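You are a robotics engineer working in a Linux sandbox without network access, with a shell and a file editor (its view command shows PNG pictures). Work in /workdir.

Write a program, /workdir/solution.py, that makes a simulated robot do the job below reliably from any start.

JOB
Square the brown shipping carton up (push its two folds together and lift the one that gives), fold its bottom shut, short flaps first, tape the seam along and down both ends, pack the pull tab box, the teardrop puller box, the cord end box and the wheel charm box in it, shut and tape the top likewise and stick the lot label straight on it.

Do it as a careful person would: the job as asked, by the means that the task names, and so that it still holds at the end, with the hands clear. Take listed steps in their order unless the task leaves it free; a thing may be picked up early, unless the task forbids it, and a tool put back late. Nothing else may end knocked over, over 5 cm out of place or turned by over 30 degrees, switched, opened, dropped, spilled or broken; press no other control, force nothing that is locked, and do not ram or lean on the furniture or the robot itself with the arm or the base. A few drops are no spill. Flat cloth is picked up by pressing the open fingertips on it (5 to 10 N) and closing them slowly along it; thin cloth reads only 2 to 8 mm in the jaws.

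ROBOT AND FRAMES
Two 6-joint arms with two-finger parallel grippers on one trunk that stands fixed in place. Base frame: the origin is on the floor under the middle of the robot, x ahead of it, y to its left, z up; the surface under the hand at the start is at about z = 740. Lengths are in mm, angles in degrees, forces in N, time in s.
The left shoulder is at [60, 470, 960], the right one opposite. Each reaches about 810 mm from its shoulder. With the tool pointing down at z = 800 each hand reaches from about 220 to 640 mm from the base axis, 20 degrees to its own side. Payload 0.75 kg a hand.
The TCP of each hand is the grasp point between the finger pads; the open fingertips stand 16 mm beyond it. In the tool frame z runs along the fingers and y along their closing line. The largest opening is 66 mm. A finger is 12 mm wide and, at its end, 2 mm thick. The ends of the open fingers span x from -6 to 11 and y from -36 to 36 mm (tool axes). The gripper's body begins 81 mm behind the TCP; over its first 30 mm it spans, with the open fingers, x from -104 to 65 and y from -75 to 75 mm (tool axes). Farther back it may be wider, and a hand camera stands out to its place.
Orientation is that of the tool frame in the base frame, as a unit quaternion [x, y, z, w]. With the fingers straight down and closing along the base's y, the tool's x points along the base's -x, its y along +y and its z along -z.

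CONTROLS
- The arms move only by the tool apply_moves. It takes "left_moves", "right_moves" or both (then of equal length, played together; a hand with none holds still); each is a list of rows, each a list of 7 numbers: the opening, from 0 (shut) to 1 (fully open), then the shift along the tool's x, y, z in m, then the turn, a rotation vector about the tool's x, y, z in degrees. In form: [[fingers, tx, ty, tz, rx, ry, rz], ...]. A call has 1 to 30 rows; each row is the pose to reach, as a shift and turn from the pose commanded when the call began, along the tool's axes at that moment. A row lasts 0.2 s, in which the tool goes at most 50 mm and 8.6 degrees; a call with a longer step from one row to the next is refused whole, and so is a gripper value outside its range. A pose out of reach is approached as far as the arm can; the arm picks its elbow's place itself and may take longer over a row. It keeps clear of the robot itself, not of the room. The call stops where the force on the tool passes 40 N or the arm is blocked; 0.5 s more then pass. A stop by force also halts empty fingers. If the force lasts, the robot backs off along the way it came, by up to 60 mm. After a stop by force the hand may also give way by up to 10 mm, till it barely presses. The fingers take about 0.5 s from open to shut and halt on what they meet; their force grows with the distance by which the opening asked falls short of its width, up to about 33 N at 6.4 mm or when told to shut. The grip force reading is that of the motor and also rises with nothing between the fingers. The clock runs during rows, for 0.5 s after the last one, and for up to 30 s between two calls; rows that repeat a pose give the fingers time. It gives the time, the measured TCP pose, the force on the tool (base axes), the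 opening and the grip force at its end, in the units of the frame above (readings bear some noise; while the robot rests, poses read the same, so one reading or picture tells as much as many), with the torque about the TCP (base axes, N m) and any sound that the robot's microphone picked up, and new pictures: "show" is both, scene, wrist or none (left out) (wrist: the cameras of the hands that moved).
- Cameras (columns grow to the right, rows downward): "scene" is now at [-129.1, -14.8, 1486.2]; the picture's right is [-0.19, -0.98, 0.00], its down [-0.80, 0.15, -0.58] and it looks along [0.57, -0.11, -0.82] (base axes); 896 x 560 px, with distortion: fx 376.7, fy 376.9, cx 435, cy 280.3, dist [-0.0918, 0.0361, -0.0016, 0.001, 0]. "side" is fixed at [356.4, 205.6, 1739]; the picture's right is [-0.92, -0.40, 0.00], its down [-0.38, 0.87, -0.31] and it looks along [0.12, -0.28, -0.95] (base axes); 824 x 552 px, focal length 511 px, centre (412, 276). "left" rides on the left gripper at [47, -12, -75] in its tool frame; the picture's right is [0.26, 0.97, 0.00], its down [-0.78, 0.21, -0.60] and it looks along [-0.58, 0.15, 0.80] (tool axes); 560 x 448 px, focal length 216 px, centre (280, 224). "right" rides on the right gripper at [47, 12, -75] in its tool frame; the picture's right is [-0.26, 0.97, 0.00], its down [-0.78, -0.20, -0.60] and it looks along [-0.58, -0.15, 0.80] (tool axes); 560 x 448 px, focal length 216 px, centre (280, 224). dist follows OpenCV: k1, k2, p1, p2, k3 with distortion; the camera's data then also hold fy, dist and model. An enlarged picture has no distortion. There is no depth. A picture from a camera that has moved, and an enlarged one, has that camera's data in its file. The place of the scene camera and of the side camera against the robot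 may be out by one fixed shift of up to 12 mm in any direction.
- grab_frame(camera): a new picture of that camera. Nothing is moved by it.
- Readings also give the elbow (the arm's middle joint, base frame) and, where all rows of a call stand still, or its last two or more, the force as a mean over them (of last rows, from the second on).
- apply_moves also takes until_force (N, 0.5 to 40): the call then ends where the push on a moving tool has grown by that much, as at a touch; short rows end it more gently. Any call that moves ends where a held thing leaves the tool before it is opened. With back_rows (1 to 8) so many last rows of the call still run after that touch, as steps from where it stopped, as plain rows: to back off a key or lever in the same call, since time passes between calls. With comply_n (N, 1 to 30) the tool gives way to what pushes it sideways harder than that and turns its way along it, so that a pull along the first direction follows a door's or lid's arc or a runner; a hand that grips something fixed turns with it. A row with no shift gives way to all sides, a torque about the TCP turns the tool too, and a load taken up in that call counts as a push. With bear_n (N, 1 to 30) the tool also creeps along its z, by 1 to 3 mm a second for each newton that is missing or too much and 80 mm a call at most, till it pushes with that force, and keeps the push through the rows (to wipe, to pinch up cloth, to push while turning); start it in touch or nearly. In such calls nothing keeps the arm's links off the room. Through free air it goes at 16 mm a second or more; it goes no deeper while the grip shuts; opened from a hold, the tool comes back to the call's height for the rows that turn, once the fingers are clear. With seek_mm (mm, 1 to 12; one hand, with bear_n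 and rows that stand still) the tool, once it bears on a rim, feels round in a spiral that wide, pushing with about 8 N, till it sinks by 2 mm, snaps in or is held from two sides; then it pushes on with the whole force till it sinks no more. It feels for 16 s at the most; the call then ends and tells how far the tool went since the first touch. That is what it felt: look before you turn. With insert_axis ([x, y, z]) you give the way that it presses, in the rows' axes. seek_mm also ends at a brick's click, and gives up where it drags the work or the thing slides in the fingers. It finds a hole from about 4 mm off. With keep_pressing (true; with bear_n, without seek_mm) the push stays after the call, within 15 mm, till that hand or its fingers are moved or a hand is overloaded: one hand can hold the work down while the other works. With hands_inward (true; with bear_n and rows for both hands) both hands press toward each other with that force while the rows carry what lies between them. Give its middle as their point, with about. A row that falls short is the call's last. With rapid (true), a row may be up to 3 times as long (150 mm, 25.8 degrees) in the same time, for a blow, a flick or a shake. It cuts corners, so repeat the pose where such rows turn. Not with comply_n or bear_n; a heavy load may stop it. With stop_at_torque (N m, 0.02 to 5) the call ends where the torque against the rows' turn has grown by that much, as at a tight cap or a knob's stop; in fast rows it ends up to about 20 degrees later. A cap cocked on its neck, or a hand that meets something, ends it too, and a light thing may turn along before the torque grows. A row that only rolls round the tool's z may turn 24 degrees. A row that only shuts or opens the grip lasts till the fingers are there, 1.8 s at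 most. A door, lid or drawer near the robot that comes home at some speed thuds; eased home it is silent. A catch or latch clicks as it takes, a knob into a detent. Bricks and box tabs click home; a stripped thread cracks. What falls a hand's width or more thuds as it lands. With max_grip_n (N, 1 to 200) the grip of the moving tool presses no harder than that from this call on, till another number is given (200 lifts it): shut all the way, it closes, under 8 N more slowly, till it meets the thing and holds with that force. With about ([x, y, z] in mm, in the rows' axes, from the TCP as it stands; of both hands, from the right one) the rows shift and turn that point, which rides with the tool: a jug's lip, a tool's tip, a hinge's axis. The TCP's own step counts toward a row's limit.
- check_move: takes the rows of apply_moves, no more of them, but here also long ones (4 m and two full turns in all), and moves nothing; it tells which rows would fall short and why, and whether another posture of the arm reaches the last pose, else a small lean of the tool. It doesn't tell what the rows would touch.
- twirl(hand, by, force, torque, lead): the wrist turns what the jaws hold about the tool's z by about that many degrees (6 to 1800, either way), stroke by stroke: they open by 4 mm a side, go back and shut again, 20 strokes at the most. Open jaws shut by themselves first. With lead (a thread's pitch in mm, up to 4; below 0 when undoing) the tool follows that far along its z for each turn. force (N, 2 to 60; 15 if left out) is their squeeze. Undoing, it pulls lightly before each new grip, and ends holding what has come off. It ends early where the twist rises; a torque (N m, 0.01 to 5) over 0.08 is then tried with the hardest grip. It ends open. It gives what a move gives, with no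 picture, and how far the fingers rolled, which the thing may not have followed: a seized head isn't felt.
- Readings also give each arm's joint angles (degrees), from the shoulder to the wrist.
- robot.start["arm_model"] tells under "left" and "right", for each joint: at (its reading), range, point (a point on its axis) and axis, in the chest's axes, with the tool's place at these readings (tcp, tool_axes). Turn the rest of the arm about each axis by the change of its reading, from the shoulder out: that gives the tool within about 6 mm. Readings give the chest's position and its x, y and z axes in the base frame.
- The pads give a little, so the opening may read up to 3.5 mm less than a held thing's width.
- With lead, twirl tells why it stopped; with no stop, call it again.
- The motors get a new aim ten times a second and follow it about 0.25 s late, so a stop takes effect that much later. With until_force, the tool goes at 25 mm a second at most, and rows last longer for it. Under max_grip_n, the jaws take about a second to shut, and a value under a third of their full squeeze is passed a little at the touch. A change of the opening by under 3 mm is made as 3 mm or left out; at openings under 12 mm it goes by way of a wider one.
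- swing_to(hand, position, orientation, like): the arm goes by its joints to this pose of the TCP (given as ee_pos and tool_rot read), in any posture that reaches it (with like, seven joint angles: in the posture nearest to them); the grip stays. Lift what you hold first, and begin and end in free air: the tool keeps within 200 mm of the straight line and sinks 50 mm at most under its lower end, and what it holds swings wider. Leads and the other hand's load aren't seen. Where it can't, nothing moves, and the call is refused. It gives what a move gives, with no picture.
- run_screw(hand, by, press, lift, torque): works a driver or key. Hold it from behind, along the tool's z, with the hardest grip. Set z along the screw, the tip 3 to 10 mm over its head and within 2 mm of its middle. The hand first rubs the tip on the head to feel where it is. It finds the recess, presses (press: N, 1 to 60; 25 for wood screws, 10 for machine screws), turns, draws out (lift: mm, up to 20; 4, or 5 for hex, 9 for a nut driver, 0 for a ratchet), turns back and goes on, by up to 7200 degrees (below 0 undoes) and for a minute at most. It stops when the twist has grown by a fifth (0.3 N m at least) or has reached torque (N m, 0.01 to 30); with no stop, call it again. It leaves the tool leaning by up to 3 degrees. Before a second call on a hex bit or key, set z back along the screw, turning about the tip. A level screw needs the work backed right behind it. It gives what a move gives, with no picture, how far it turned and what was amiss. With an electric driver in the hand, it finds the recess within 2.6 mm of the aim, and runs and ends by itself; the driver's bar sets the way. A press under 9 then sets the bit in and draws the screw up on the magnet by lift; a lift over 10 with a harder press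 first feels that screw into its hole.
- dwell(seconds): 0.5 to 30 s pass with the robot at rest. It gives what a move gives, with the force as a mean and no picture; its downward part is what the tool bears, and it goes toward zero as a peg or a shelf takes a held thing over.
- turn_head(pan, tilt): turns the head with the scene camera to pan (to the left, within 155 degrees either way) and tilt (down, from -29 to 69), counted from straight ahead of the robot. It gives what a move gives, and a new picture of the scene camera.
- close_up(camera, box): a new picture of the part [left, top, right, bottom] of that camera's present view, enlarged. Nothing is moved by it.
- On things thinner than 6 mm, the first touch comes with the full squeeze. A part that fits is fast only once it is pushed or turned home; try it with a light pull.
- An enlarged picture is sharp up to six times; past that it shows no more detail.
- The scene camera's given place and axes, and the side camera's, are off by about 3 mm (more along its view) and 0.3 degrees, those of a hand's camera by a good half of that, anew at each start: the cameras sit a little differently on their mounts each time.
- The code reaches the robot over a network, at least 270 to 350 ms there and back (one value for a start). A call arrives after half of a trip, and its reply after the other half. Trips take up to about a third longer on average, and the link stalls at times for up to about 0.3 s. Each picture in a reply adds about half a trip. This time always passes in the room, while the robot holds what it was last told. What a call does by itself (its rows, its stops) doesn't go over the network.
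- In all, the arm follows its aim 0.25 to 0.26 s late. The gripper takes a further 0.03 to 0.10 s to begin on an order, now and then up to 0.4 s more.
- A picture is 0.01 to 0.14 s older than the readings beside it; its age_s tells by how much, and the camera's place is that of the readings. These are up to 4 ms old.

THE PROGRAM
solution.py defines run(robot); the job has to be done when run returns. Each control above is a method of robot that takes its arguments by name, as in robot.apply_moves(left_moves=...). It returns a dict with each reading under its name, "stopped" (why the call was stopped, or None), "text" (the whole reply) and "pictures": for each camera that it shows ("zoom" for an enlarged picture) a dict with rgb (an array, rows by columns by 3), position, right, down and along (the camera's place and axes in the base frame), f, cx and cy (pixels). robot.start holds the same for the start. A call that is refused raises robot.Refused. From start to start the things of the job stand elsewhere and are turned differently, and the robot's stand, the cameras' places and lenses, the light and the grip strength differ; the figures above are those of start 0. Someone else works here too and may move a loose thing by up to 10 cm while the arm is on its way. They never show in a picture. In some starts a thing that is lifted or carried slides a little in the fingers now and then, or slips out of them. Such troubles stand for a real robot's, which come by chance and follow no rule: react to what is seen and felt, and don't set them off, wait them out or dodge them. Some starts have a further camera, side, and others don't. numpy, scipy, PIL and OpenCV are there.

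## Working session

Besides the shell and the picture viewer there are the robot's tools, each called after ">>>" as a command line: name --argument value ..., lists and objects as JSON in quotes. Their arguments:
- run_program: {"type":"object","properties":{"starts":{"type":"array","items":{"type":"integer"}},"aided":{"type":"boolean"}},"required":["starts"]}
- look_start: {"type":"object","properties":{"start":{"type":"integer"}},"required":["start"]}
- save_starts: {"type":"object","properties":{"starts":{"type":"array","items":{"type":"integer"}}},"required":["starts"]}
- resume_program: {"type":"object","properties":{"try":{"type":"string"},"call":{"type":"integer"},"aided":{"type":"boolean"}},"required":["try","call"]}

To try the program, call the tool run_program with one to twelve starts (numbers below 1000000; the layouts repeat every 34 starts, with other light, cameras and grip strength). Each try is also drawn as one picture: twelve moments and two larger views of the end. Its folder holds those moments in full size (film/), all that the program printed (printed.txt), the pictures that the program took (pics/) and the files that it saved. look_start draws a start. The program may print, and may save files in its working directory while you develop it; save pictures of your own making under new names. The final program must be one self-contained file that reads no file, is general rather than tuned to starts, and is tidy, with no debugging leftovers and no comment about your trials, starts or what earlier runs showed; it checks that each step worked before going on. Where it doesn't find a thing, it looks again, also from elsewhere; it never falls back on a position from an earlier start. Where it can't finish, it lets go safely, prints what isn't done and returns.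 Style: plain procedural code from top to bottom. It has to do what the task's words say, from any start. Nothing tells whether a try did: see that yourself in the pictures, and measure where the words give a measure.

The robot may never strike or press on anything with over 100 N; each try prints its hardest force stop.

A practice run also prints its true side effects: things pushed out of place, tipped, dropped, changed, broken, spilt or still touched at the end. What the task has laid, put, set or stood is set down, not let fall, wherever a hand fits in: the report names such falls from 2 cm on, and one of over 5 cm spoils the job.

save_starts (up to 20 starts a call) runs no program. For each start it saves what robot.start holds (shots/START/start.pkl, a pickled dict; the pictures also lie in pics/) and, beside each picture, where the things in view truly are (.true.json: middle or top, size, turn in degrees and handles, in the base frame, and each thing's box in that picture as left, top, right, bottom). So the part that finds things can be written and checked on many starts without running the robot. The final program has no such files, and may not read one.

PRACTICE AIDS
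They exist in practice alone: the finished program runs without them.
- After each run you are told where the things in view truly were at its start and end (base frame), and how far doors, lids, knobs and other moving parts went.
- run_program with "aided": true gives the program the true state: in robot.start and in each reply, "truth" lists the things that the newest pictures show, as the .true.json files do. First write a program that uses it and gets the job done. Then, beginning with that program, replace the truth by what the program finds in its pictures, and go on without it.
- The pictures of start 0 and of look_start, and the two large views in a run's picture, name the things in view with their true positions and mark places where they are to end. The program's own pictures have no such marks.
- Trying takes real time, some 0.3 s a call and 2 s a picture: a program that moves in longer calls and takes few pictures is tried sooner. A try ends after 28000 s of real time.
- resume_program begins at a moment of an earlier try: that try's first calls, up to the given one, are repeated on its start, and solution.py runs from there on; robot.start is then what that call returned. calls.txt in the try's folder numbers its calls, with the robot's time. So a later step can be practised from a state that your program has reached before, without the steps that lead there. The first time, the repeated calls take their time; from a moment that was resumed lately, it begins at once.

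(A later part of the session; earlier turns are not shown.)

```bash
cd /workdir; cat dev/core.py; cat dev/m2.py
```

```text
import re
from functools import partial

import numpy as np
import cv2
from scipy.spatial.transform import Rotation

HANDS = ('left', 'right')
JOINTS = [0, 1, 3, 4, 5, 6]
TABLE = 740.0
FULL_STRETCH = 592

# Joint servos: stiffness (N m / rad), droop under the arm's weight (deg / N m), friction band (deg).
STIFFNESS = np.array([65, 265, 230, 10, 37, 10.0])
DROOP = np.array([0, .11, .11, .35, .15, 0])
FRICTION = np.array([.13, .25, .48, .2, .25, .24])
FRICTION_PER_LOAD = np.array([0, .055, 0, .1, .1, 0])

bot = None
arm = {}
latest = {}


class Trouble(Exception):
    """A step did not go as planned."""


# ---------------------------------------------------------------- geometry

def vec(*a):
    return np.array(a if len(a) > 1 else a[0], float)


def unit(v):
    return vec(v) / np.linalg.norm(v)


def rot(v):
    return Rotation.from_rotvec(np.radians(vec(v))).as_matrix()


def rotvec(R):
    return np.degrees(Rotation.from_matrix(R).as_rotvec())


def rx(a):
    return rot([a, 0, 0])


def ry(a):
    return rot([0, a, 0])


def rz(a):
    return vec([cosd(a), -sind(a), 0], [sind(a), cosd(a), 0], [0, 0, 1])


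def axes(z, y):
    """Tool orientation with the fingers along z and the closing line nearest to y."""
    z = unit(z)
    y = unit(vec(y) - z * (vec(y) @ z))
    return np.column_stack([np.cross(y, z), y, z])


def between(start, goal, f):
    return vec(start) + (vec(goal) - start) * f


def sind(a):
    return np.sin(np.radians(a))


def cosd(a):
    return np.cos(np.radians(a))


DOWN = axes([0, 0, -1], [0, 1, 0])
UP = vec(0, 0, 1)


# ---------------------------------------------------------------- arms

def forward(h, q):
    """Tool place, tool axes, and the joints' points and axes at these true joint angles."""
    a = arm[h]
    R, t, points, lines = np.eye(3), a['chest'].copy(), [], []
    for c, u, K, angle in zip(a['points'], a['axes'], a['cross'], np.radians(q - a['zero'])):
        points.append(R @ c + t)
        lines.append(R @ u)
        Q = np.eye(3) + np.sin(angle) * K + (1 - np.cos(angle)) * K @ K
        t = t + R @ (c - Q @ c)
        R = R @ Q
    return R @ a['tcp'] + t, R @ a['tool'], vec(points), vec(lines)


def joint_step(state, p, R):
    """Joint change (deg) that takes the arm from this state toward a pose, and how far off it is."""
    p0, R0, points, lines = state
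    miss = np.r_[p - p0, np.radians(rotvec(R @ R0.T)) * 200]
    J = np.vstack([np.cross(lines, p0 - points).T, lines.T * 200])
    return np.degrees(J.T @ np.linalg.solve(J @ J.T + 30 * np.eye(6), miss)), np.linalg.norm(miss)


def inverse(h, p, R, q):
    for _ in range(25):
        step, miss = joint_step(forward(h, q), p, R)
        if miss < .1:
            break
        q = np.clip(q + step * min(1, 15 / np.abs(step).max()), *arm[h]['range'])
    return q, miss


def posture(h, p, R):
    """Joint angles for a tool pose, with the wrist bent the usual way."""
    wrist = p - 200 * R[:, 2] - arm[h]['shoulder']
    waist = np.degrees(np.arctan2(wrist[1], wrist[0])) * arm[h]['axes'][0][2]
    found = [inverse(h, p, R, vec(waist, 15, 90, forearm, 60, roll)) for forearm in (0, -100, 100) for roll in (0, -120, 120)]
    return min(found, key=lambda f: max(f[1], .5) + 5 * (f[0][4] < 0))[0]


def weight_torque(p, R, points, lines):
    torque = np.cross(lines, p - 120 * R[:, 2] - points)[:, 2] * .012
    torque[:3] += np.cross(lines, (points[2] + points[4]) / 2 - points)[:3, 2] * .01
    torque[1] += np.cross(lines[1], points[2] - points[1])[2] * .008
    return torque


def command_for(h, p, R, push):
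    """The pose to command so that the soft arm gets to (p, R) and pushes there with that force."""
    a = arm[h]
    q, _ = inverse(h, p, R, a['q'])
    a['side'] = np.clip(a['side'] + (q - a['q']) / .08, -1, 1)
    a['trim'] *= np.exp(-np.abs(q - a['q']).max() / 40)
    a['q'] = q
    p0, R0, points, lines = forward(h, q)
    weight = weight_torque(p0, R0, points, lines)
    torque = np.cross(lines, p0 + R0 @ a['contact'] - points) @ push / 1000
    torque += np.cross(lines, p0 + R0 @ a['load_at'] - points)[:, 2] * a['load'] / 1000
    lead = DROOP * weight + a['side'] * (FRICTION + FRICTION_PER_LOAD * np.abs(weight))
    p1, R1, _, _ = forward(h, q - a['offset'] + lead + a['trim'] + np.degrees(torque / STIFFNESS))
    p, R = p + p1 - p0 - a['shift'], R1 @ R0.T @ R
    stretch = p - 200 * R[:, 2] - a['shoulder']
    return p - stretch * max(0, 1 - FULL_STRETCH / np.linalg.norm(stretch)), R


def take_readings(reply):
    """Notes a reply; the hands' poses are corrected by the joints' offsets and the arm's shift."""
    latest.clear()
    latest.update(reply)
    for h in HANDS:
        a = arm[h]
        a['read'] = vec(reply[h + '_ee_pos']), Rotation.from_quat(reply[h + '_tool_rot']).as_matrix()
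        q = vec(reply[h + '_joint angles'])[JOINTS]
        (p0, R0, _, _), (p1, R1, _, _) = forward(h, q), forward(h, q + a['offset'])
        a.update(at=a['read'][0] + p1 - p0 + a['shift'], facing=R1 @ R0.T @ a['read'][1], angles=q + a['offset'],
                 force=vec(reply[h + '_wrist_force']), width=reply[h + '_gripper_width'])
    return reply


def adopt(h):
    """Plan on from where the hand is read to be."""
    a = arm[h]
    a.update(p=a['at'].copy(), R=a['facing'].copy(), q=a['angles'].copy(), push=np.zeros(3),
             side=np.zeros(6), trim=np.zeros(6))


def restart(h):
    """Commands the pose where the hand is, so that the commanded pose is known again."""
    a = arm[h]
    adopt(h)
    p, R = command_for(h, a['p'], a['R'], a['push'])
    try:
        take_readings(bot.swing_to(hand=h, position=p.tolist(), orientation=Rotation.from_matrix(R).as_quat().tolist(),
                                   like=list(map(float, latest[h + '_joint angles']))))
        a['sent'] = a['read'] if latest['stopped'] else (p, R)
    except bot.Refused:
        a['sent'] = a['read']


def start_arms(robot):
    global bot
    bot = robot
    for h in HANDS:
        m = robot.start['arm_model'][h]
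        pick = lambda key: vec([m[key][j] for j in JOINTS])
        lines = vec([unit(u) for u in pick('axis')])
        arm[h] = dict(chest=vec(robot.start['chest position']), points=pick('point'), axes=lines, zero=pick('at'),
                      cross=[np.cross(np.eye(3), u) for u in lines], range=pick('range').T, tcp=vec(m['tcp']),
                      tool=vec(m['tool_axes']).T, contact=vec(2.5, 0, 16), load=0.0, load_at=np.zeros(3),
                      offset=np.zeros(6), shift=np.zeros(3), holds=None, g=min(1.0, robot.start[h + '_gripper_width'] / 66))
        arm[h]['shoulder'] = arm[h]['chest'] + arm[h]['points'][1]
    take_readings(robot.start)


def to(p=None, R=None, g=None, push=None):
    """A way point: place of the hand's contact point, orientation, opening and push. None keeps each as it is."""
    return p, R, g, push


def via(h, p, R, g=None):
    """Way points for a straight line on which the wrist's joints turn evenly."""
    a = arm[h]
    start, turn = aim(h), posture(h, vec(p) - R @ a['contact'], R) - a['q']
    parts, ways = int(max(np.abs(turn).max() / 15, np.linalg.norm(p - start) / 45)) + 1, []
    for f in np.arange(1, parts) / parts:
        q = a['q'] + turn * f
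        for _ in range(5):
            place, facing, points, lines = forward(h, q)
            place = place + facing @ a['contact']
            q[:3] += np.degrees(np.linalg.solve(np.cross(lines[:3], place - points[:3]).T, between(start, p, f) - place)).clip(-15, 15)
            q[2] = max(q[2], 45)
        ways.append(to(place, facing, g))
    return ways + [to(p, R, g)]


def aim(h):
    """Where the hand's contact point is meant to be."""
    return arm[h]['p'] + arm[h]['R'] @ arm[h]['contact']


def point(h):
    """Where the hand's contact point is read to be."""
    return arm[h]['at'] + arm[h]['facing'] @ arm[h]['contact']


def send(rows, **options):
    """Plays rows of commanded poses, {hand: [(p, R, g)]}. A flap that leaves the jaws does not end them."""
    fine = {h: [] for h in rows}
    before = {h: arm[h]['sent'] for h in rows}
    for i in range(len(next(iter(rows.values())))):
        parts = int(max(max(np.linalg.norm(rows[h][i][0] - before[h][0]) / 48,
                            np.linalg.norm(rotvec(before[h][1].T @ rows[h][i][1])) / 8.4) for h in rows)) + 1
        for h in rows:
            (p0, R0), (p, R, g) = before[h], rows[h][i]
            fine[h] += [(p0 + (p - p0) * k / parts, R0 @ rot(rotvec(R0.T @ R) * k / parts), g) for k in range(1, parts + 1)]
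            before[h] = p, R
    count = len(next(iter(fine.values())))
    for i in range(0, count, 30):
        moves = {}
        for h in fine:
            p0, R0 = arm[h]['sent']
            moves[h + '_moves'] = [list(map(float, np.r_[g, R0.T @ (p - p0) / 1000, rotvec(R0.T @ R)]))
                                   for p, R, g in fine[h][i:i + 30]]
            arm[h]['sent'] = fine[h][min(i + 30, count) - 1][:2]
        why = take_readings(bot.apply_moves(**moves, **options))['stopped']
        if not why and 'out of reach' not in latest['text']:
            continue
        plans = {h: dict(arm[h]) for h in HANDS}
        for h in HANDS:
            restart(h)
        row = re.search(r'row (\d+)', why or '')
        if not (row and 'left the tool' in why):
            raise Trouble(why or 'a pose was out of reach')
        for h in HANDS:
            if arm[h]['holds'] and h + ' hand' in why:
                lost = arm[h]['holds']
                arm[h].update(holds=None, load=0.0)
                raise Trouble(f'the {lost} slipped out of the hand')
        done = i + int(row.group(1)) - 1
        rest = {h: fine[h][done:] if h in fine else [plans[h]['sent'] + (plans[h]['g'],)] * (count - done) for h in HANDS}
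        for h in HANDS:
            arm[h].update({key: plans[h][key] for key in ('p', 'R', 'q', 'push', 'side', 'trim')})
        return send(rest, **options)


def move(left=None, right=None, step=35, turn=7, **options):
    """Takes the hands through their way points, leg by leg together; step and turn are per row."""
    ways = {h: w if isinstance(w, list) else [w] for h, w in zip(HANDS, (left, right)) if w is not None}
    rows = {h: [] for h in ways}
    for i in range(max(map(len, ways.values()))):
        legs, count = {}, 1
        for h in ways:
            a = arm[h]
            p, R, g, push = ways[h][i] if i < len(ways[h]) else to()
            shift = np.zeros(3) if p is None else vec(p) - aim(h)
            spin = np.zeros(3) if R is None else rotvec(a['R'].T @ R)
            more = np.zeros(3) if push is None else vec(push) - a['push']
            a['g'] = a['g'] if g is None else g
            legs[h] = aim(h), shift, a['R'], spin, a['push'], more
            count = max(count, np.linalg.norm(shift) / step, np.linalg.norm(spin) / turn, np.linalg.norm(more) / 4)
        count = int(np.ceil(count - 1e-6))
        for h, (p, shift, R, spin, push, more) in legs.items():
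            a = arm[h]
            for f in np.arange(1, count + 1) / count:
                a['R'] = R @ rot(spin * f)
                a['p'] = p + shift * f - a['R'] @ a['contact']
                a['push'] = push + more * f
                rows[h].append(command_for(h, a['p'], a['R'], a['push']) + (a['g'],))
    return send(rows, **options)


def go(h, ways, **options):
    return move(**{h: ways}, **options)


def settle(*hands, within=1.0, tries=3):
    """Trims the commands of free hands until the readings agree with the plan."""
    for _ in range(tries):
        off = [h for h in hands if np.linalg.norm(point(h) - aim(h)) > within]
        if not off:
            break
        for h in off:
            a = arm[h]
            p, R, points, lines = forward(h, a['angles'])
            miss, _ = joint_step((a['at'], a['facing'], points, lines), a['p'], a['R'])
            way = np.where(np.abs(miss) > .05, np.sign(miss), a['side'])
            a['trim'] += np.clip(miss * np.where(way * a['side'] > .5, 1, .4), -3, 3)
            a['side'] = way
        move(**{h: [to(), to()] for h in off})


def give(h, direction):
    """Millimetres that the hand's contact point yields per newton along a direction."""
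    p, R, points, lines = forward(h, arm[h]['q'])
    lever = np.cross(lines, p + R @ arm[h]['contact'] - points) @ direction
    return np.sum(lever ** 2 / STIFFNESS) / 1000


def feel(ways, reach=40, hold=3, firm=4.5):
    """Steps the hands on, {hand: direction}, until each meets something; it then rests there with a light push."""
    todo, gone, free = list(ways), dict.fromkeys(ways, 0), {}
    while todo and min(gone[h] for h in todo) < reach:
        steps = {h: np.clip(6 * give(h, ways[h]), 3, 8) for h in todo}
        move(**{h: to(aim(h) + steps[h] * ways[h]) for h in todo}, step=8)
        for h in list(todo):
            gone[h] += steps[h]
            force = -arm[h]['force'] @ ways[h]
            free[h] = min(free.get(h, 7), force) if h in free else np.clip(force, 2, 7)
            short = lag(h) @ ways[h]
            if force > max(free[h], 2) + firm and short > 0:
                todo.remove(h)
                arm[h]['p'] = arm[h]['p'] - short * ways[h]
                arm[h]['q'] = inverse(h, arm[h]['p'], arm[h]['R'], arm[h]['q'])[0]
                arm[h]['push'] = hold * ways[h]
    move(**{h: to() for h in ways})
    return not todo


def require(condition, otherwise):
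    if not condition:
        raise Trouble(otherwise)


def lag(h):
    """How far the hand's contact point is held back from its aim."""
    return aim(h) - point(h)


def bear(h):
    """Moves a pushing hand's aim to where the surface is felt, so that the whole push arrives. Gives that shift."""
    way, start = unit(arm[h]['push']), aim(h)
    for _ in range(3):
        short = lag(h) @ way
        if abs(short) < 2.5:
            break
        go(h, [to(aim(h) - way * np.clip(short, -12, 12)), to()], step=6)
    return aim(h) - start


def heard(sound):
    return re.search(rf'heard:.*\b{sound}\b', latest['text']) is not None


def job(robot):
    if 'STATES' in globals():
        resume(robot)
    else:
        MEM.update(side='side' in robot.start['pictures'], aided='truth' in robot.start)
        start_arms(robot)
        for h in HANDS:
            mount_eye(h, robot.start['pictures'][h])
            restart(h)
        rest(*HANDS)
        if not DRY:
            mount_eye('scene', bot.turn_head(pan=-7, tilt=52)['pictures']['scene'])
            calibrate()
        edges = table_edges()
        for name in ('tape gun', 'label', *BOXES):
            find(name)
        home = seen['tape gun']
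        attempt(park_gun)
        things, behind = gun_outlines() + [feeder_outline()], far_things()
        MEM.update(edges=edges, things=things, behind=behind, goal=squaring_pose(edges[0], things, behind), home=home)
        note('goal', MEM['goal'], seen['flat carton'], edges)
    edges, things, behind, goal, home = (MEM[k] for k in ('edges', 'things', 'behind', 'goal', 'home'))
    ahead = np.clip(edges[0] - 305, 0, 20)
    work = vec(378 + ahead, -88, 21)
    if stage('park'):
        park_boxes(goal, edges)
    if stage('square'):
        attempt(square_carton, goal, edges[0], things, behind)
    if stage('stand'):
        attempt(stand_carton_up, vec(385 + ahead, -45, 0))
    for end, top in (('b', BOTTOM), ('t', TOP)):
        if SKIP[0]: carton['top'] = TOP if top == TOP and SKIP[0] != 'flip' else BOTTOM
        if top == TOP:
            if stage('flip'):
                turn_over(vec(min(375 + ahead, seen['label'][0] - 192), 50, -2))
                rest('right')
            for name, place in zip(BOXES, PACKING):
                if stage('pack' + name[0]):
                    attempt(pack_box, name, *place)
            if stage('shift'):
                shift_carton(FLAP, work)
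                locate(FLAP)
        if stage('short' + end):
            fold_short_flaps(work + (top == BOTTOM) * vec(4, -12, 0))
        if stage('long' + end):
            fold_long_flaps()
        if stage('gun' + end):
            attempt(take_gun, hands=['right'])
        if stage('tape' + end):
            tape_seam()
        if stage('back' + end):
            put_gun_down(home if top == TOP else seen['tape gun'])
            rest(*HANDS)
            if not DRY: snap('scene', 'taped' + end, on(0, 0, top), 400); MEM['side'] and snap('side', 'tapeds' + end, on(0, 0, top), 400)
    if stage('label'):
        if seen['label'][1] < 105:
            shift_carton(0, vec(work[0], seen['label'][1] - 200, 21))
            rest('right')
        take_label()
    if stage('stick'):
        stick_label()
    if not DRY: snap('scene', 'end', on(0, 0, TOP), 400)


def run(robot):
    try:
        job(robot)
    except Done:
        pass
    except Trouble as trouble:
        import traceback
        print('TROUBLE', trouble, [f'{f.name}:{f.lineno}' for f in traceback.extract_tb(trouble.__traceback__)])
        if DRY: raise
```

```bash
cd /workdir; cat dev/steps.py
```

```text
# ---------------------------------------------------------------- folding

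HALF_LENGTH, FLAP = 114, 73
BOTTOM, TOP = 909, 836
TIP = vec(2.5, 0, 16)
PAD = vec(2.5, 0, 6)
SLACK = np.zeros(3)
SHUT_JAWS = [to(g=0), to(), to(), to()]
carton = {}


def stand_at(pose):
    """Notes where the carton stands: s runs along its seam to the left, c across it away from the robot."""
    c, s, _ = rz(pose[2]).T
    carton.update(pose=vec(pose), centre=vec(pose[0], pose[1], 0), yaw=pose[2], s=s, c=c)
    return s, c


def standing(shape, height):
    """The standing carton up to that height: shape is its pose and the angle by which it is out of square."""
    body = np.vstack([block((-77.5, 77.5), (-107.5, 107.5), (741, height)), block((-70.5, 70.5), (-112, 112), (741, height)),
                      block((-77.5, 77.5), (-111, 111), (carton['top'] - 92, carton['top'] - 4))])
    return [at(shape, body + np.outer(body[:, 0], [0, sind(shape[3]), 0]))]


def locate(flaps=0):
    """Looks where the standing carton is now; its upper flaps stand up by that much."""
    parts_at = partial(standing, height=carton['top'] + flaps - 1)
    directions = stand_at(see_carton(parts_at, [40, 40, 15, 4], np.r_[carton['pose'], 0])[:3])
    check('located')
    return directions


def on(s, c, z):
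    return carton['centre'] + s * carton['s'] + c * carton['c'] + z * UP


def leaning(toward, by, closing):
    """Tool orientation for fingers that point down and, by that angle, toward a level direction."""
    return axes(toward * sind(by) - UP * cosd(by), closing)


def short_flap_arc(end, hinge, angle, off=0):
    """The place for a fingertip that pushes a short flap (end: 1 left, -1 right) which stands at that angle."""
    r = 62 - angle / 6
    return on(end * (111 - r * sind(angle) + (7 + off) * cosd(angle)), 0, hinge + r * cosd(angle) + (7 + off) * sind(angle))


def pinch_flap(pinch):
    """Pinches a flap with the right hand, trying to either side where it does not stand upright."""
    for angle in (0, 25, -25):
        go('right', [to(*pinch(angle, 45), .65), to(*pinch(angle, 20)), to(*pinch(angle))] + SHUT_JAWS)
        if arm['right']['width'] > .8:
            return angle
        go('right', [to(g=.65), to(), to(*pinch(angle, 45))])
    raise Trouble('a flap of the carton was not gripped')


def fold_short_flaps(goal):
    """Creases the right flap until it stays down, and leaves the left hand holding the left one down."""
    hinge = carton['top'] - 6
    arm['right']['contact'], arm['left']['contact'] = PAD, TIP

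    def pinch(angle, back=0):
        Q, R = rot(-carton['c'] * angle), leaning(carton['c'], 25, carton['s'])
        return on(-111, -10, hinge) + Q @ (67 * UP - back * R[:, 2]), Q @ R

    go('right', via('right', *pinch(0, 55), .65))
    locate(FLAP)
    go('right', [to(*pinch(a)) for a in [*range(pinch_flap(pinch) + 8, 40, 8), 40, 32, 24]], turn=4)
    was, way = carton['pose'], []
    for f in (.25, .5, .75, 1):
        s, c = stand_at(between(was, goal, f))
        way.append(to(*pinch(22)))
    go('right', way + [to(), to(g=.35), to(), to(*pinch(22, 45))], step=15, turn=4)
    check('creased')

    arm['right']['contact'] = TIP
    move(via('left', on(175, 0, hinge + 70), leaning(-s, 28, c), 1), [to(on(-150, 0, hinge + 120), leaning(s, 50, -c), 1)])
    s, c = locate(FLAP)
    move([to(on(135, 0, hinge - 5)), to(on(120, 0, hinge - 5))],
         [to(short_flap_arc(-1, hinge, 10, 25)), to(short_flap_arc(-1, hinge, 18, 4))], step=20)
    pushes = [(a, 3 * cosd(a) * s) for a in (30, 45, 60, 75, 90)]
    move([to(push=-f / 2) for a, f in pushes],
         [to(short_flap_arc(-1, hinge, a), push=f - 4 * sind(a) * UP) for a, f in pushes] + [to()], step=8)
    check('pushed')
    move([to(push=SLACK), to(aim('left') + 15 * s, g=0), to(short_flap_arc(1, hinge, 0, 10) + 20 * c)],
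         [to(short_flap_arc(-1, hinge, 70, 10), push=SLACK), to(on(-100, 0, hinge + 85)), to(R=leaning(c, 10, s))])
    for along in (-100, -106, -94):
        s, c = locate(FLAP)
        go('right', to(on(along, 0, hinge + 60)))
        settle('right', within=2)
        go('right', [to(on(along, 0, hinge + 20)), to(on(along + 3, 0, hinge - 23)), to()], step=12)
        note('straddle', lag('right'))
        if lag('right')[2] > -14:
            break
        go('right', [to(on(along, 0, hinge + 20)), to(on(along, 0, hinge + 85))], step=20)
    else:
        raise Trouble('the right short flap could not be creased')
    go('right', [to(on(-109, 0, hinge - 23), g=14 / 66), to(), to()], step=12)
    check('straddled')
    go('right', [to(g=.5), to(on(-88, 0, hinge - 20), g=.8)], step=8)
    pushes = [(a, 4 * cosd(a) * s) for a in (0, 15, 30, 45, 60, 75, 92)]
    move([to(short_flap_arc(1, hinge, a) + 20 * c, push=-f - 3 * sind(a) * UP) for a, f in pushes] + [to()],
         [to(push=f) for a, f in pushes], step=8)
    check('left pushed')
    require(np.linalg.norm(lag('left')) < 20, 'the left short flap did not fold')
    go('right', [to(on(-92, 0, hinge - 20), g=1, push=SLACK), to(), to(on(-92, 0, hinge + 95))], step=20)
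    check('shorts')


def hold_shut():
    """Presses both long flaps flat under the left fingertips."""
    s, c, top = carton['s'], carton['c'], carton['top']
    if aim('left')[2] > top + 40:
        arm['left']['contact'] = TIP
        go('left', via('left', on(75, 0, top + 85), leaning(-s, 28, c), 1) + [to(on(75, 0, top + 28), push=-4 * UP)], step=20)
    x, y, z = aim('left')
    go('left', [to((x, y, min(z, top + 16)), g=.7 if z > top + 16 else None, push=-8 * UP),
                to((x, y, top + 4), g=.5, push=-15 * UP), to()], step=5)
    check('shut')
    require(abs(point('left')[2] - top - 2) < 11, 'the flaps do not lie flat')


def fold_long_flaps():
    """Creases both long flaps and leaves the left hand holding them shut."""
    s, c, hinge = carton['s'], carton['c'], carton['top'] - 2
    arm['right']['contact'] = PAD

    def pinch(side, angle, back=0):
        Q, R = rot(-side * s * angle), leaning(s, 58, side * c)
        return on(-94, side * 75.5, hinge) + Q @ (63 * UP - back * R[:, 2]), Q @ R

    near, far = partial(pinch, -1), partial(pinch, 1)
    go('right', via('right', on(-150, -76, hinge + 125), near(0)[1], .65))
    go('right', [to(*near(a)) for a in [*range(pinch_flap(near) + 8, 48, 8), 48]], turn=4)
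    check('near 48')
    require(np.linalg.norm(lag('right')) < 18, 'the near long flap did not fold')
    go('left', [to(on(100, 20, hinge + 28), push=SLACK), to(on(165, 0, hinge + 85), leaning(-s, 28, c), 1)])
    go('right', [to(*near(a)) for a in (56, 64, 72, 78, 78, 65, 52, 44)] + [to(g=.3), to(), to(*near(42, 55))], turn=4.5)
    check('near')
    go('right', [to(aim('right') - 15 * s + 40 * UP)])
    go('right', via('right', on(-145, 60, hinge + 110), far(0)[1], .65))
    go('right', [to(*far(a)) for a in [*range(pinch_flap(far) + 8, 72, 8), 72]], turn=4)
    check('far')
    require(np.linalg.norm(lag('right')) < 18, 'the far long flap did not fold')
    go('left', [to(on(85, -20, hinge + 85)), to(on(75, -20, hinge + 65)), to(on(75, -12, hinge + 45)),
                to(on(75, 0, hinge + 30), push=-4 * UP)], step=12)
    go('right', [to(*far(60), .35), to(), to(aim('right') - 45 * s + 8 * UP), to(aim('right') - 100 * s + 50 * UP)], step=15)
    check('out')
    hold_shut()


# ---------------------------------------------------------------- taping

GRIP_ON_GUN, ROLLER_ON_GUN = vec(-40, -18.3, 774), vec(141.5, -50.5, 769)
GUN_RIM = disc(37.5, 9, 53.5, [TABLE])
MIDDLE = vec(2.5, 0, 0)
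gun = {}


def in_hand(points, slip):
    """Points of the gun in the right tool's frame, when the gun has slipped by this shift and turn in the jaws."""
    return (points - GRIP_ON_GUN) @ DOWN @ rot(slip[3:]).T + MIDDLE + slip[:3]


def see_gun_in_hand():
    """Looks how the gun has slipped in the right hand, and gives the distance by which that moves its roller."""
    a = arm['right']

    def parts_at(slip):
        return [in_hand(part, slip) @ a['facing'].T + a['at'] for part in (GUN_HUB, GUN_HANDLE)]

    guesses = [vec(0, 0, 0, 0, pivot, 0) for pivot in (-10, 0, 12, 24, 36)]
    view = look('right', parts_at(np.zeros(6))[0], 90)
    view['light'][cover(view, [block((-150, -25), (27, 120), (-24, -14)) @ a['facing'].T + a['at']])] = 0
    edge = rim(view, hue(view, 'pink'), [part for guess in guesses for part in parts_at(guess)])
    require(len(edge) > 60, 'the tape gun is not in the hand as it should be')
    found = [fit(lambda x: gaps(view, edge, parts_at(x)), guess, [6, .7, 2, 1, 20, 1]) for guess in guesses]
    gun['slip'] = max(found, key=lambda slip: (abs(slip[4]) < 50) * np.sum(np.abs(gaps(view, edge, parts_at(slip))) < 1.5))
    noteview('gun', view, hue(view, 'pink'), parts_at(gun['slip']), gun['slip'], np.mean(np.abs(gaps(view, edge, parts_at(gun['slip']))) < 1.5))
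    gun_report()
    return np.linalg.norm(in_hand(ROLLER_ON_GUN, gun['slip']) - in_hand(ROLLER_ON_GUN, np.zeros(6)))


def gun_leaning(by):
    """Tool orientation in which the gun's handle leads along the seam, raised by that angle."""
    return axes(carton['c'], UP * cosd(by) - carton['s'] * sind(by)) @ rot(gun['slip'][3:]).T


def grip_gun():
    """Grips the gun's handle next to the roll and gives the gun's pose."""
    a = arm['right']
    a['contact'], gun['slip'] = MIDDLE, np.zeros(6)
    pose = hover('tape gun', 'right', lambda pose: (at(pose, GRIP_ON_GUN) + 70 * UP, rz(pose[2]) @ DOWN))
    grip = at(pose, GRIP_ON_GUN)
    go('right', to(grip + 28 * UP, rz(pose[2]) @ DOWN))
    settle('right')
    go('right', [to(grip)] + SHUT_JAWS, step=10)
    if not 18 < a['width'] < 26:
        raise Trouble('the tape gun was not gripped')
    a.update(holds='tape gun', load=2.6, load_at=vec(-70, 25, 0))
    return pose


def gun_raised(pose, f, lift=0):
    """The way point at which the gun from that pose is rolled onto its rim, f of the way to where it can be lifted."""
    turn = rz(between(pose[2], 30, f)) @ rx(-62 * f)
    height = TABLE + lift - ((GUN_RIM - GRIP_ON_GUN) @ turn.T)[:, 2].min()
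    return to(vec(*between(at(pose, GRIP_ON_GUN)[:2], (385, -490), f), height), turn @ DOWN @ rot(gun['slip'][3:]).T)


def gun_aloft():
    return to(vec(450, -420, 1020), rz(75) @ ry(45) @ rx(-78) @ DOWN @ rot(gun['slip'][3:]).T)


def park_gun():
    """Makes room by moving the gun to the right, barely off the table."""
    if find('tape gun')[1] > -505:
        pose = grip_gun()
        place = vec(pose[0], -535, pose[2])
        go('right', [gun_raised(pose, 0, 12), gun_raised(place, 0, 12)], step=15)
        put_gun_down(place)
        rest('right')
        require(find('tape gun')[1] < -505, 'the tape gun is still in the way')


def take_gun():
    """Flat, the gun would pivot in the jaws; so it is rolled onto its rim before it is lifted."""
    pose = grip_gun()
    go('right', [gun_raised(pose, f) for f in np.linspace(.125, 1, 8)], step=15, turn=4)
    gun_report()
    go('right', [gun_raised(pose, 1, 60), gun_aloft()], step=20, turn=5)
    require(see_gun_in_hand() < 35, 'the tape gun slipped in the hand')


def put_gun_down(pose):
    a = arm['right']
    a['contact'] = in_hand(GRIP_ON_GUN, gun['slip'])
    if aim('right')[2] > 900:
        go('right', [gun_aloft(), gun_raised(pose, 1, 60)], step=25, turn=5)
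    if a['R'][2, 2] > -.8:
        go('right', [gun_raised(pose, f) for f in np.linspace(1, .125, 8)], step=12, turn=4)
    go('right', [gun_raised(pose, 0), to()], step=8, turn=4)
    a.update(holds=None, load=0.0)
    go('right', [to(), to(g=.8), to(), to(), to(aim('right') + 60 * UP), to(aim('right') + 180 * UP)])
    seen['tape gun'] = pose


def tape_seam():
    """Rolls one strip up the right end, along the seam and down the left end, and cuts it."""
    if not arm['left']['push'].any():
        hold_shut()
    s, c = locate()
    a, top = arm['right'], carton['top']

    def roll(x, lean, force):
        return to(on(x, 0, top + 12), gun_leaning(lean), push=force * (.12 * s - UP))

    go('right', to(on(-172, 0, top + 190), gun_leaning(68)), step=25, turn=5)
    require(see_gun_in_hand() < 45, 'the tape gun slipped in the hand')
    a['contact'] = in_hand(ROLLER_ON_GUN, gun['slip'])
    go('right', [to(on(-152, 0, top - 25), gun_leaning(90)), to(on(-140, 0, top - 56))], step=20)
    settle('right')
    check('gun')
    go('right', [to(on(-126, 0, top - 52)), to(on(-124, 0, top - 48), push=4.5 * s), to()], step=5)
    deeper = bear('right')
    check('touch')
    go('right', [to(on(-124, 0, top - 6) + deeper)], step=5)
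    require(heard('rip'), 'the tape did not stick on the right end')
    check('wall')
    go('right', [to(on(-124, 0, top + 16)), to(on(-108, 0, top + 20), push=SLACK), to(on(-96, 0, top + 18))], step=5)
    check('over')
    go('right', [to(on(-94, 0, top + 12)), roll(-90, 90, 5), to()], step=5)
    check('edge')
    go('right', roll(0, 90, 5), step=10)
    away = unit(.62 * s + .78 * c)
    go('left', [to(push=SLACK), to(on(85, 15, top + 30)), to(on(66, 58, top + 30), leaning(-away, 50, np.cross(away, UP)), .45),
                to(on(62, 55, top + 4)), to(push=-11 * UP)], step=15)
    check('half')
    for x, lean, force in ((60, 62, 5), (92, 46, 4.5), (112, 44, 4.2), (132, 44, 2)):
        go('right', roll(x, lean, force), step=8, turn=4)
        check(f's{x}')
    go('right', [to(on(138, 0, top + 6), gun_leaning(43), push=SLACK), to(on(136, 0, top - 14), gun_leaning(40))], step=5)
    check('beyond')
    go('right', [to(on(123, 0, top - 16), gun_leaning(37), push=-4.5 * s), to()], step=5)
    check('wall0')
    deeper = bear('right')
    check('wall1')
    go('right', [to(on(123, 0, top - 50) + deeper), to()], step=5)
    check('wall2')
    for lean in (45, 52, 60, 70):
        if heard('snap'):
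            break
        go('right', [to(R=gun_leaning(lean)), to()], turn=3)
        check('cut')
    go('right', [to(push=SLACK), to(on(150, 0, top - 35), gun_leaning(65)), to(on(150, -10, top + 50), gun_leaning(75))], step=15)
    go('left', [to(push=SLACK), to(aim('left') + 40 * UP + 30 * away), to(on(200, 150, top + 100))])
    check('taped')
    go('right', [to(on(0, -20, top + 60), gun_leaning(90)), to(on(-130, -20, top + 60))])
    see_gun_in_hand()


# ---------------------------------------------------------------- carrying the carton

def clasp(pose, z, roll, gap=0, squeeze=0):
    """Way points at which the open fingertips of both hands point at the carton's end walls."""
    s, c = stand_at(pose)
    lean = 90 - 12 * cosd(roll)
    return [to(on(end * (HALF_LENGTH + gap), 0, z), rot(-s * roll) @ leaning(-end * s, lean, -end * c), 1, -end * squeeze * s)
            for end in (1, -1)]


def both(legs, **options):
    return move(*map(list, zip(*legs)), **options)


def take_carton(flaps, z, roll, squeeze):
    locate(flaps)
    pose = carton['pose']
    for h in HANDS:
        arm[h]['contact'] = TIP
    move(*[via(h, *way[:3]) for h, way in zip(HANDS, clasp(pose, 970, roll, 50))])
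    both([clasp(pose, z + 30, roll, 25), clasp(pose, z, roll, 14)])
    settle(*HANDS, within=2, tries=2)
    both([clasp(pose, z, roll, 1)] + [clasp(pose, z, roll, 1, squeeze)] * 2, step=6)
    check('clasped')
    return pose


def leave_carton(pose, z, roll, squeeze):
    both([clasp(pose, z - 4, roll, 1, squeeze)] * 2, step=5)
    check('down')
    both([clasp(pose, z - 2, roll, 1), clasp(pose, z + 2, roll, 15)], step=6)
    both([clasp(pose, z + 40, roll, 30), clasp(pose, 980, roll, 50)])


def turn_over(goal):
    """Lifts the carton between both hands, rolls it half a turn and sets it down at the goal."""
    start = take_carton(0, 828, -15, 5)
    both([clasp(start, 880, -15, 1, 5)] + [clasp(between(start, goal, f), 900, -15, 1, 5) for f in (1 / 3, 2 / 3, 1)], step=15, turn=4)
    check('lifted')
    both([clasp(goal, 900, roll, 1, 5) for roll in (30, 75, 120, 165)], turn=6)
    check('rolled')
    both([clasp(goal, 835, 165, 1, 5)], step=12)
    leave_carton(goal, 821, 165, 5)
    carton['top'] = TOP
    check('upright')


def shift_carton(flaps, goal):
    """Carries the upright carton to the goal, barely off the table."""
    start = take_carton(flaps, 821, 160, 7)
    both([clasp(between(start, goal, f), 829, 160, 1, 7) for f in (0, 1 / 3, 2 / 3, 1)], step=12, turn=3)
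    leave_carton(goal, 821, 160, 7)
    check('shifted')


# ---------------------------------------------------------------- packing and labelling

# For each box in turn: its place along the seam, the level that it stands on, and the tilt that keeps the hand off the flaps.
PACKING = (70, 748, 22), (0, 744, 0), (70, 782, 22), (0, 778, 0)


def pack_box(name, s, floor, tilt):
    take_box(name, 20, 195)
    locate(FLAP)
    place = shifted(carton['pose'], 0, s)
    put_box(place, floor, 955, 20, 20, tilt)
    del seen[name]
    view = look('left', at(place, block((-45, 45), (-26, 26), [floor + BOX_HEIGHT])), 40)
    found = spot_rectangle(view, (77, 39) if BOXES[name] else (90, 52), floor + BOX_HEIGHT, place, 20, place[2] + np.arange(-16, 17, 4))
    keepview('packed' + name[0], view); note('packed', place, found); box_report('packed', name, place)


def label_grip(ahead):
    return axes(ahead * cosd(24) - UP * sind(24), UP)


def take_label():
    """Pinches the label's free end and peels it off the feeder."""
    def grip(pose, back, up):
        return at(pose, [-51 - back, 0, LABEL_LEVEL + up]), label_grip(rz(pose[2])[:, 0])

    arm['left']['contact'] = PAD
    pose = hover('label', 'left', lambda pose: grip(pose, 76, 70), .6)
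    go('left', to(*grip(pose, 41, 10)))
    settle('left')
    go('left', to(*grip(pose, 0, 0)), step=8)
    settle('left')
    go('left', SHUT_JAWS)
    arm['left']['holds'] = 'label'
    go('left', [to(*grip(pose, back, up)) for back, up in ((0, 10), (15, 25), (30, 50), (50, 90), (50, 120))], step=6)
    label_report('peeled')


def stick_label():
    """Lays the label along the far flap, free end first, and dabs it down."""
    s, c = locate()
    arm['right']['contact'] = TIP
    move(via('left', on(40, 32, TOP + 95), label_grip(-s)), via('right', on(-130, 10, TOP + 110), leaning(s, 35, -c), .7))
    settle('left')
    label_report('above')
    go('left', [to(on(x, 32, TOP + z)) for x, z in ((31, 72), (33, 60), (37, 45), (41, 30), (44, 18), (46, 12), (46, 12))], step=5)
    label_report('laid')

    def dab(x):
        go('right', [to(on(x, 32, TOP + 14), push=SLACK), to(on(x, 32, TOP + 1)), to(push=-5 * UP), to(), to(push=SLACK), to(on(x, 32, TOP + 14))], step=7)

    go('right', to(on(-48, 32, TOP + 40)))
    dab(-46)
    go('right', [to(on(-20, 32, TOP + 14)), to(on(-20, 32, TOP + 1)), to(push=-5 * UP), to()], step=7)
    arm['left']['holds'] = None
    go('left', [to(aim('left') + 4 * UP, g=.2), to(), to(), to(aim('left') + 40 * s + 8 * UP)], step=5)
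    go('left', to(on(200, 80, TOP + 100)))
    go('right', [to(push=SLACK), to(aim('right') + 14 * UP)], step=7)
    for x in (3, 26, 48):
        dab(x)
    label_report('stuck')
    rest(*HANDS)


# ---------------------------------------------------------------- the job

def let_go(hands):
    """Sets down what these hands hold, ends their pushing, and draws them back and up."""
    for h in hands:
        a = arm[h]
        if a['holds'] == 'tape gun':
            go(h, [to(push=SLACK), to(aim(h) + 15 * UP), to(vec(*aim(h)[:2], max(aim(h)[2], carton.get('top', 0) + 60)))] if aim(h)[2] > 800 else to())
            put_gun_down(seen['tape gun'])
        elif a['holds']:
            feel({h: -UP}, reach=250)
        a.update(holds=None, load=0.0)
    ways = {}
    for h in hands:
        back = aim(h) - 45 * arm[h]['R'][:, 2] + 10 * UP
        ways[h] = [to(push=SLACK, g=min(1, arm[h]['width'] / 66 + .2)), to(), to(), to(back), to(vec(*back[:2], max(back[2], 1000)))]
    move(**ways, step=20, max_grip_n=200)
    for h in hands:
        restart(h)


def attempt(step, *arguments, hands=HANDS, tries=3):
    """Runs a step; where it goes wrong, these hands let go and it is run again."""
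    for left in reversed(range(tries)):
        try:
            return step(*arguments)
        except Trouble as trouble:
            if not left:
                raise
            print(f'Trying again, as {trouble}.')
            let_go(hands)
```

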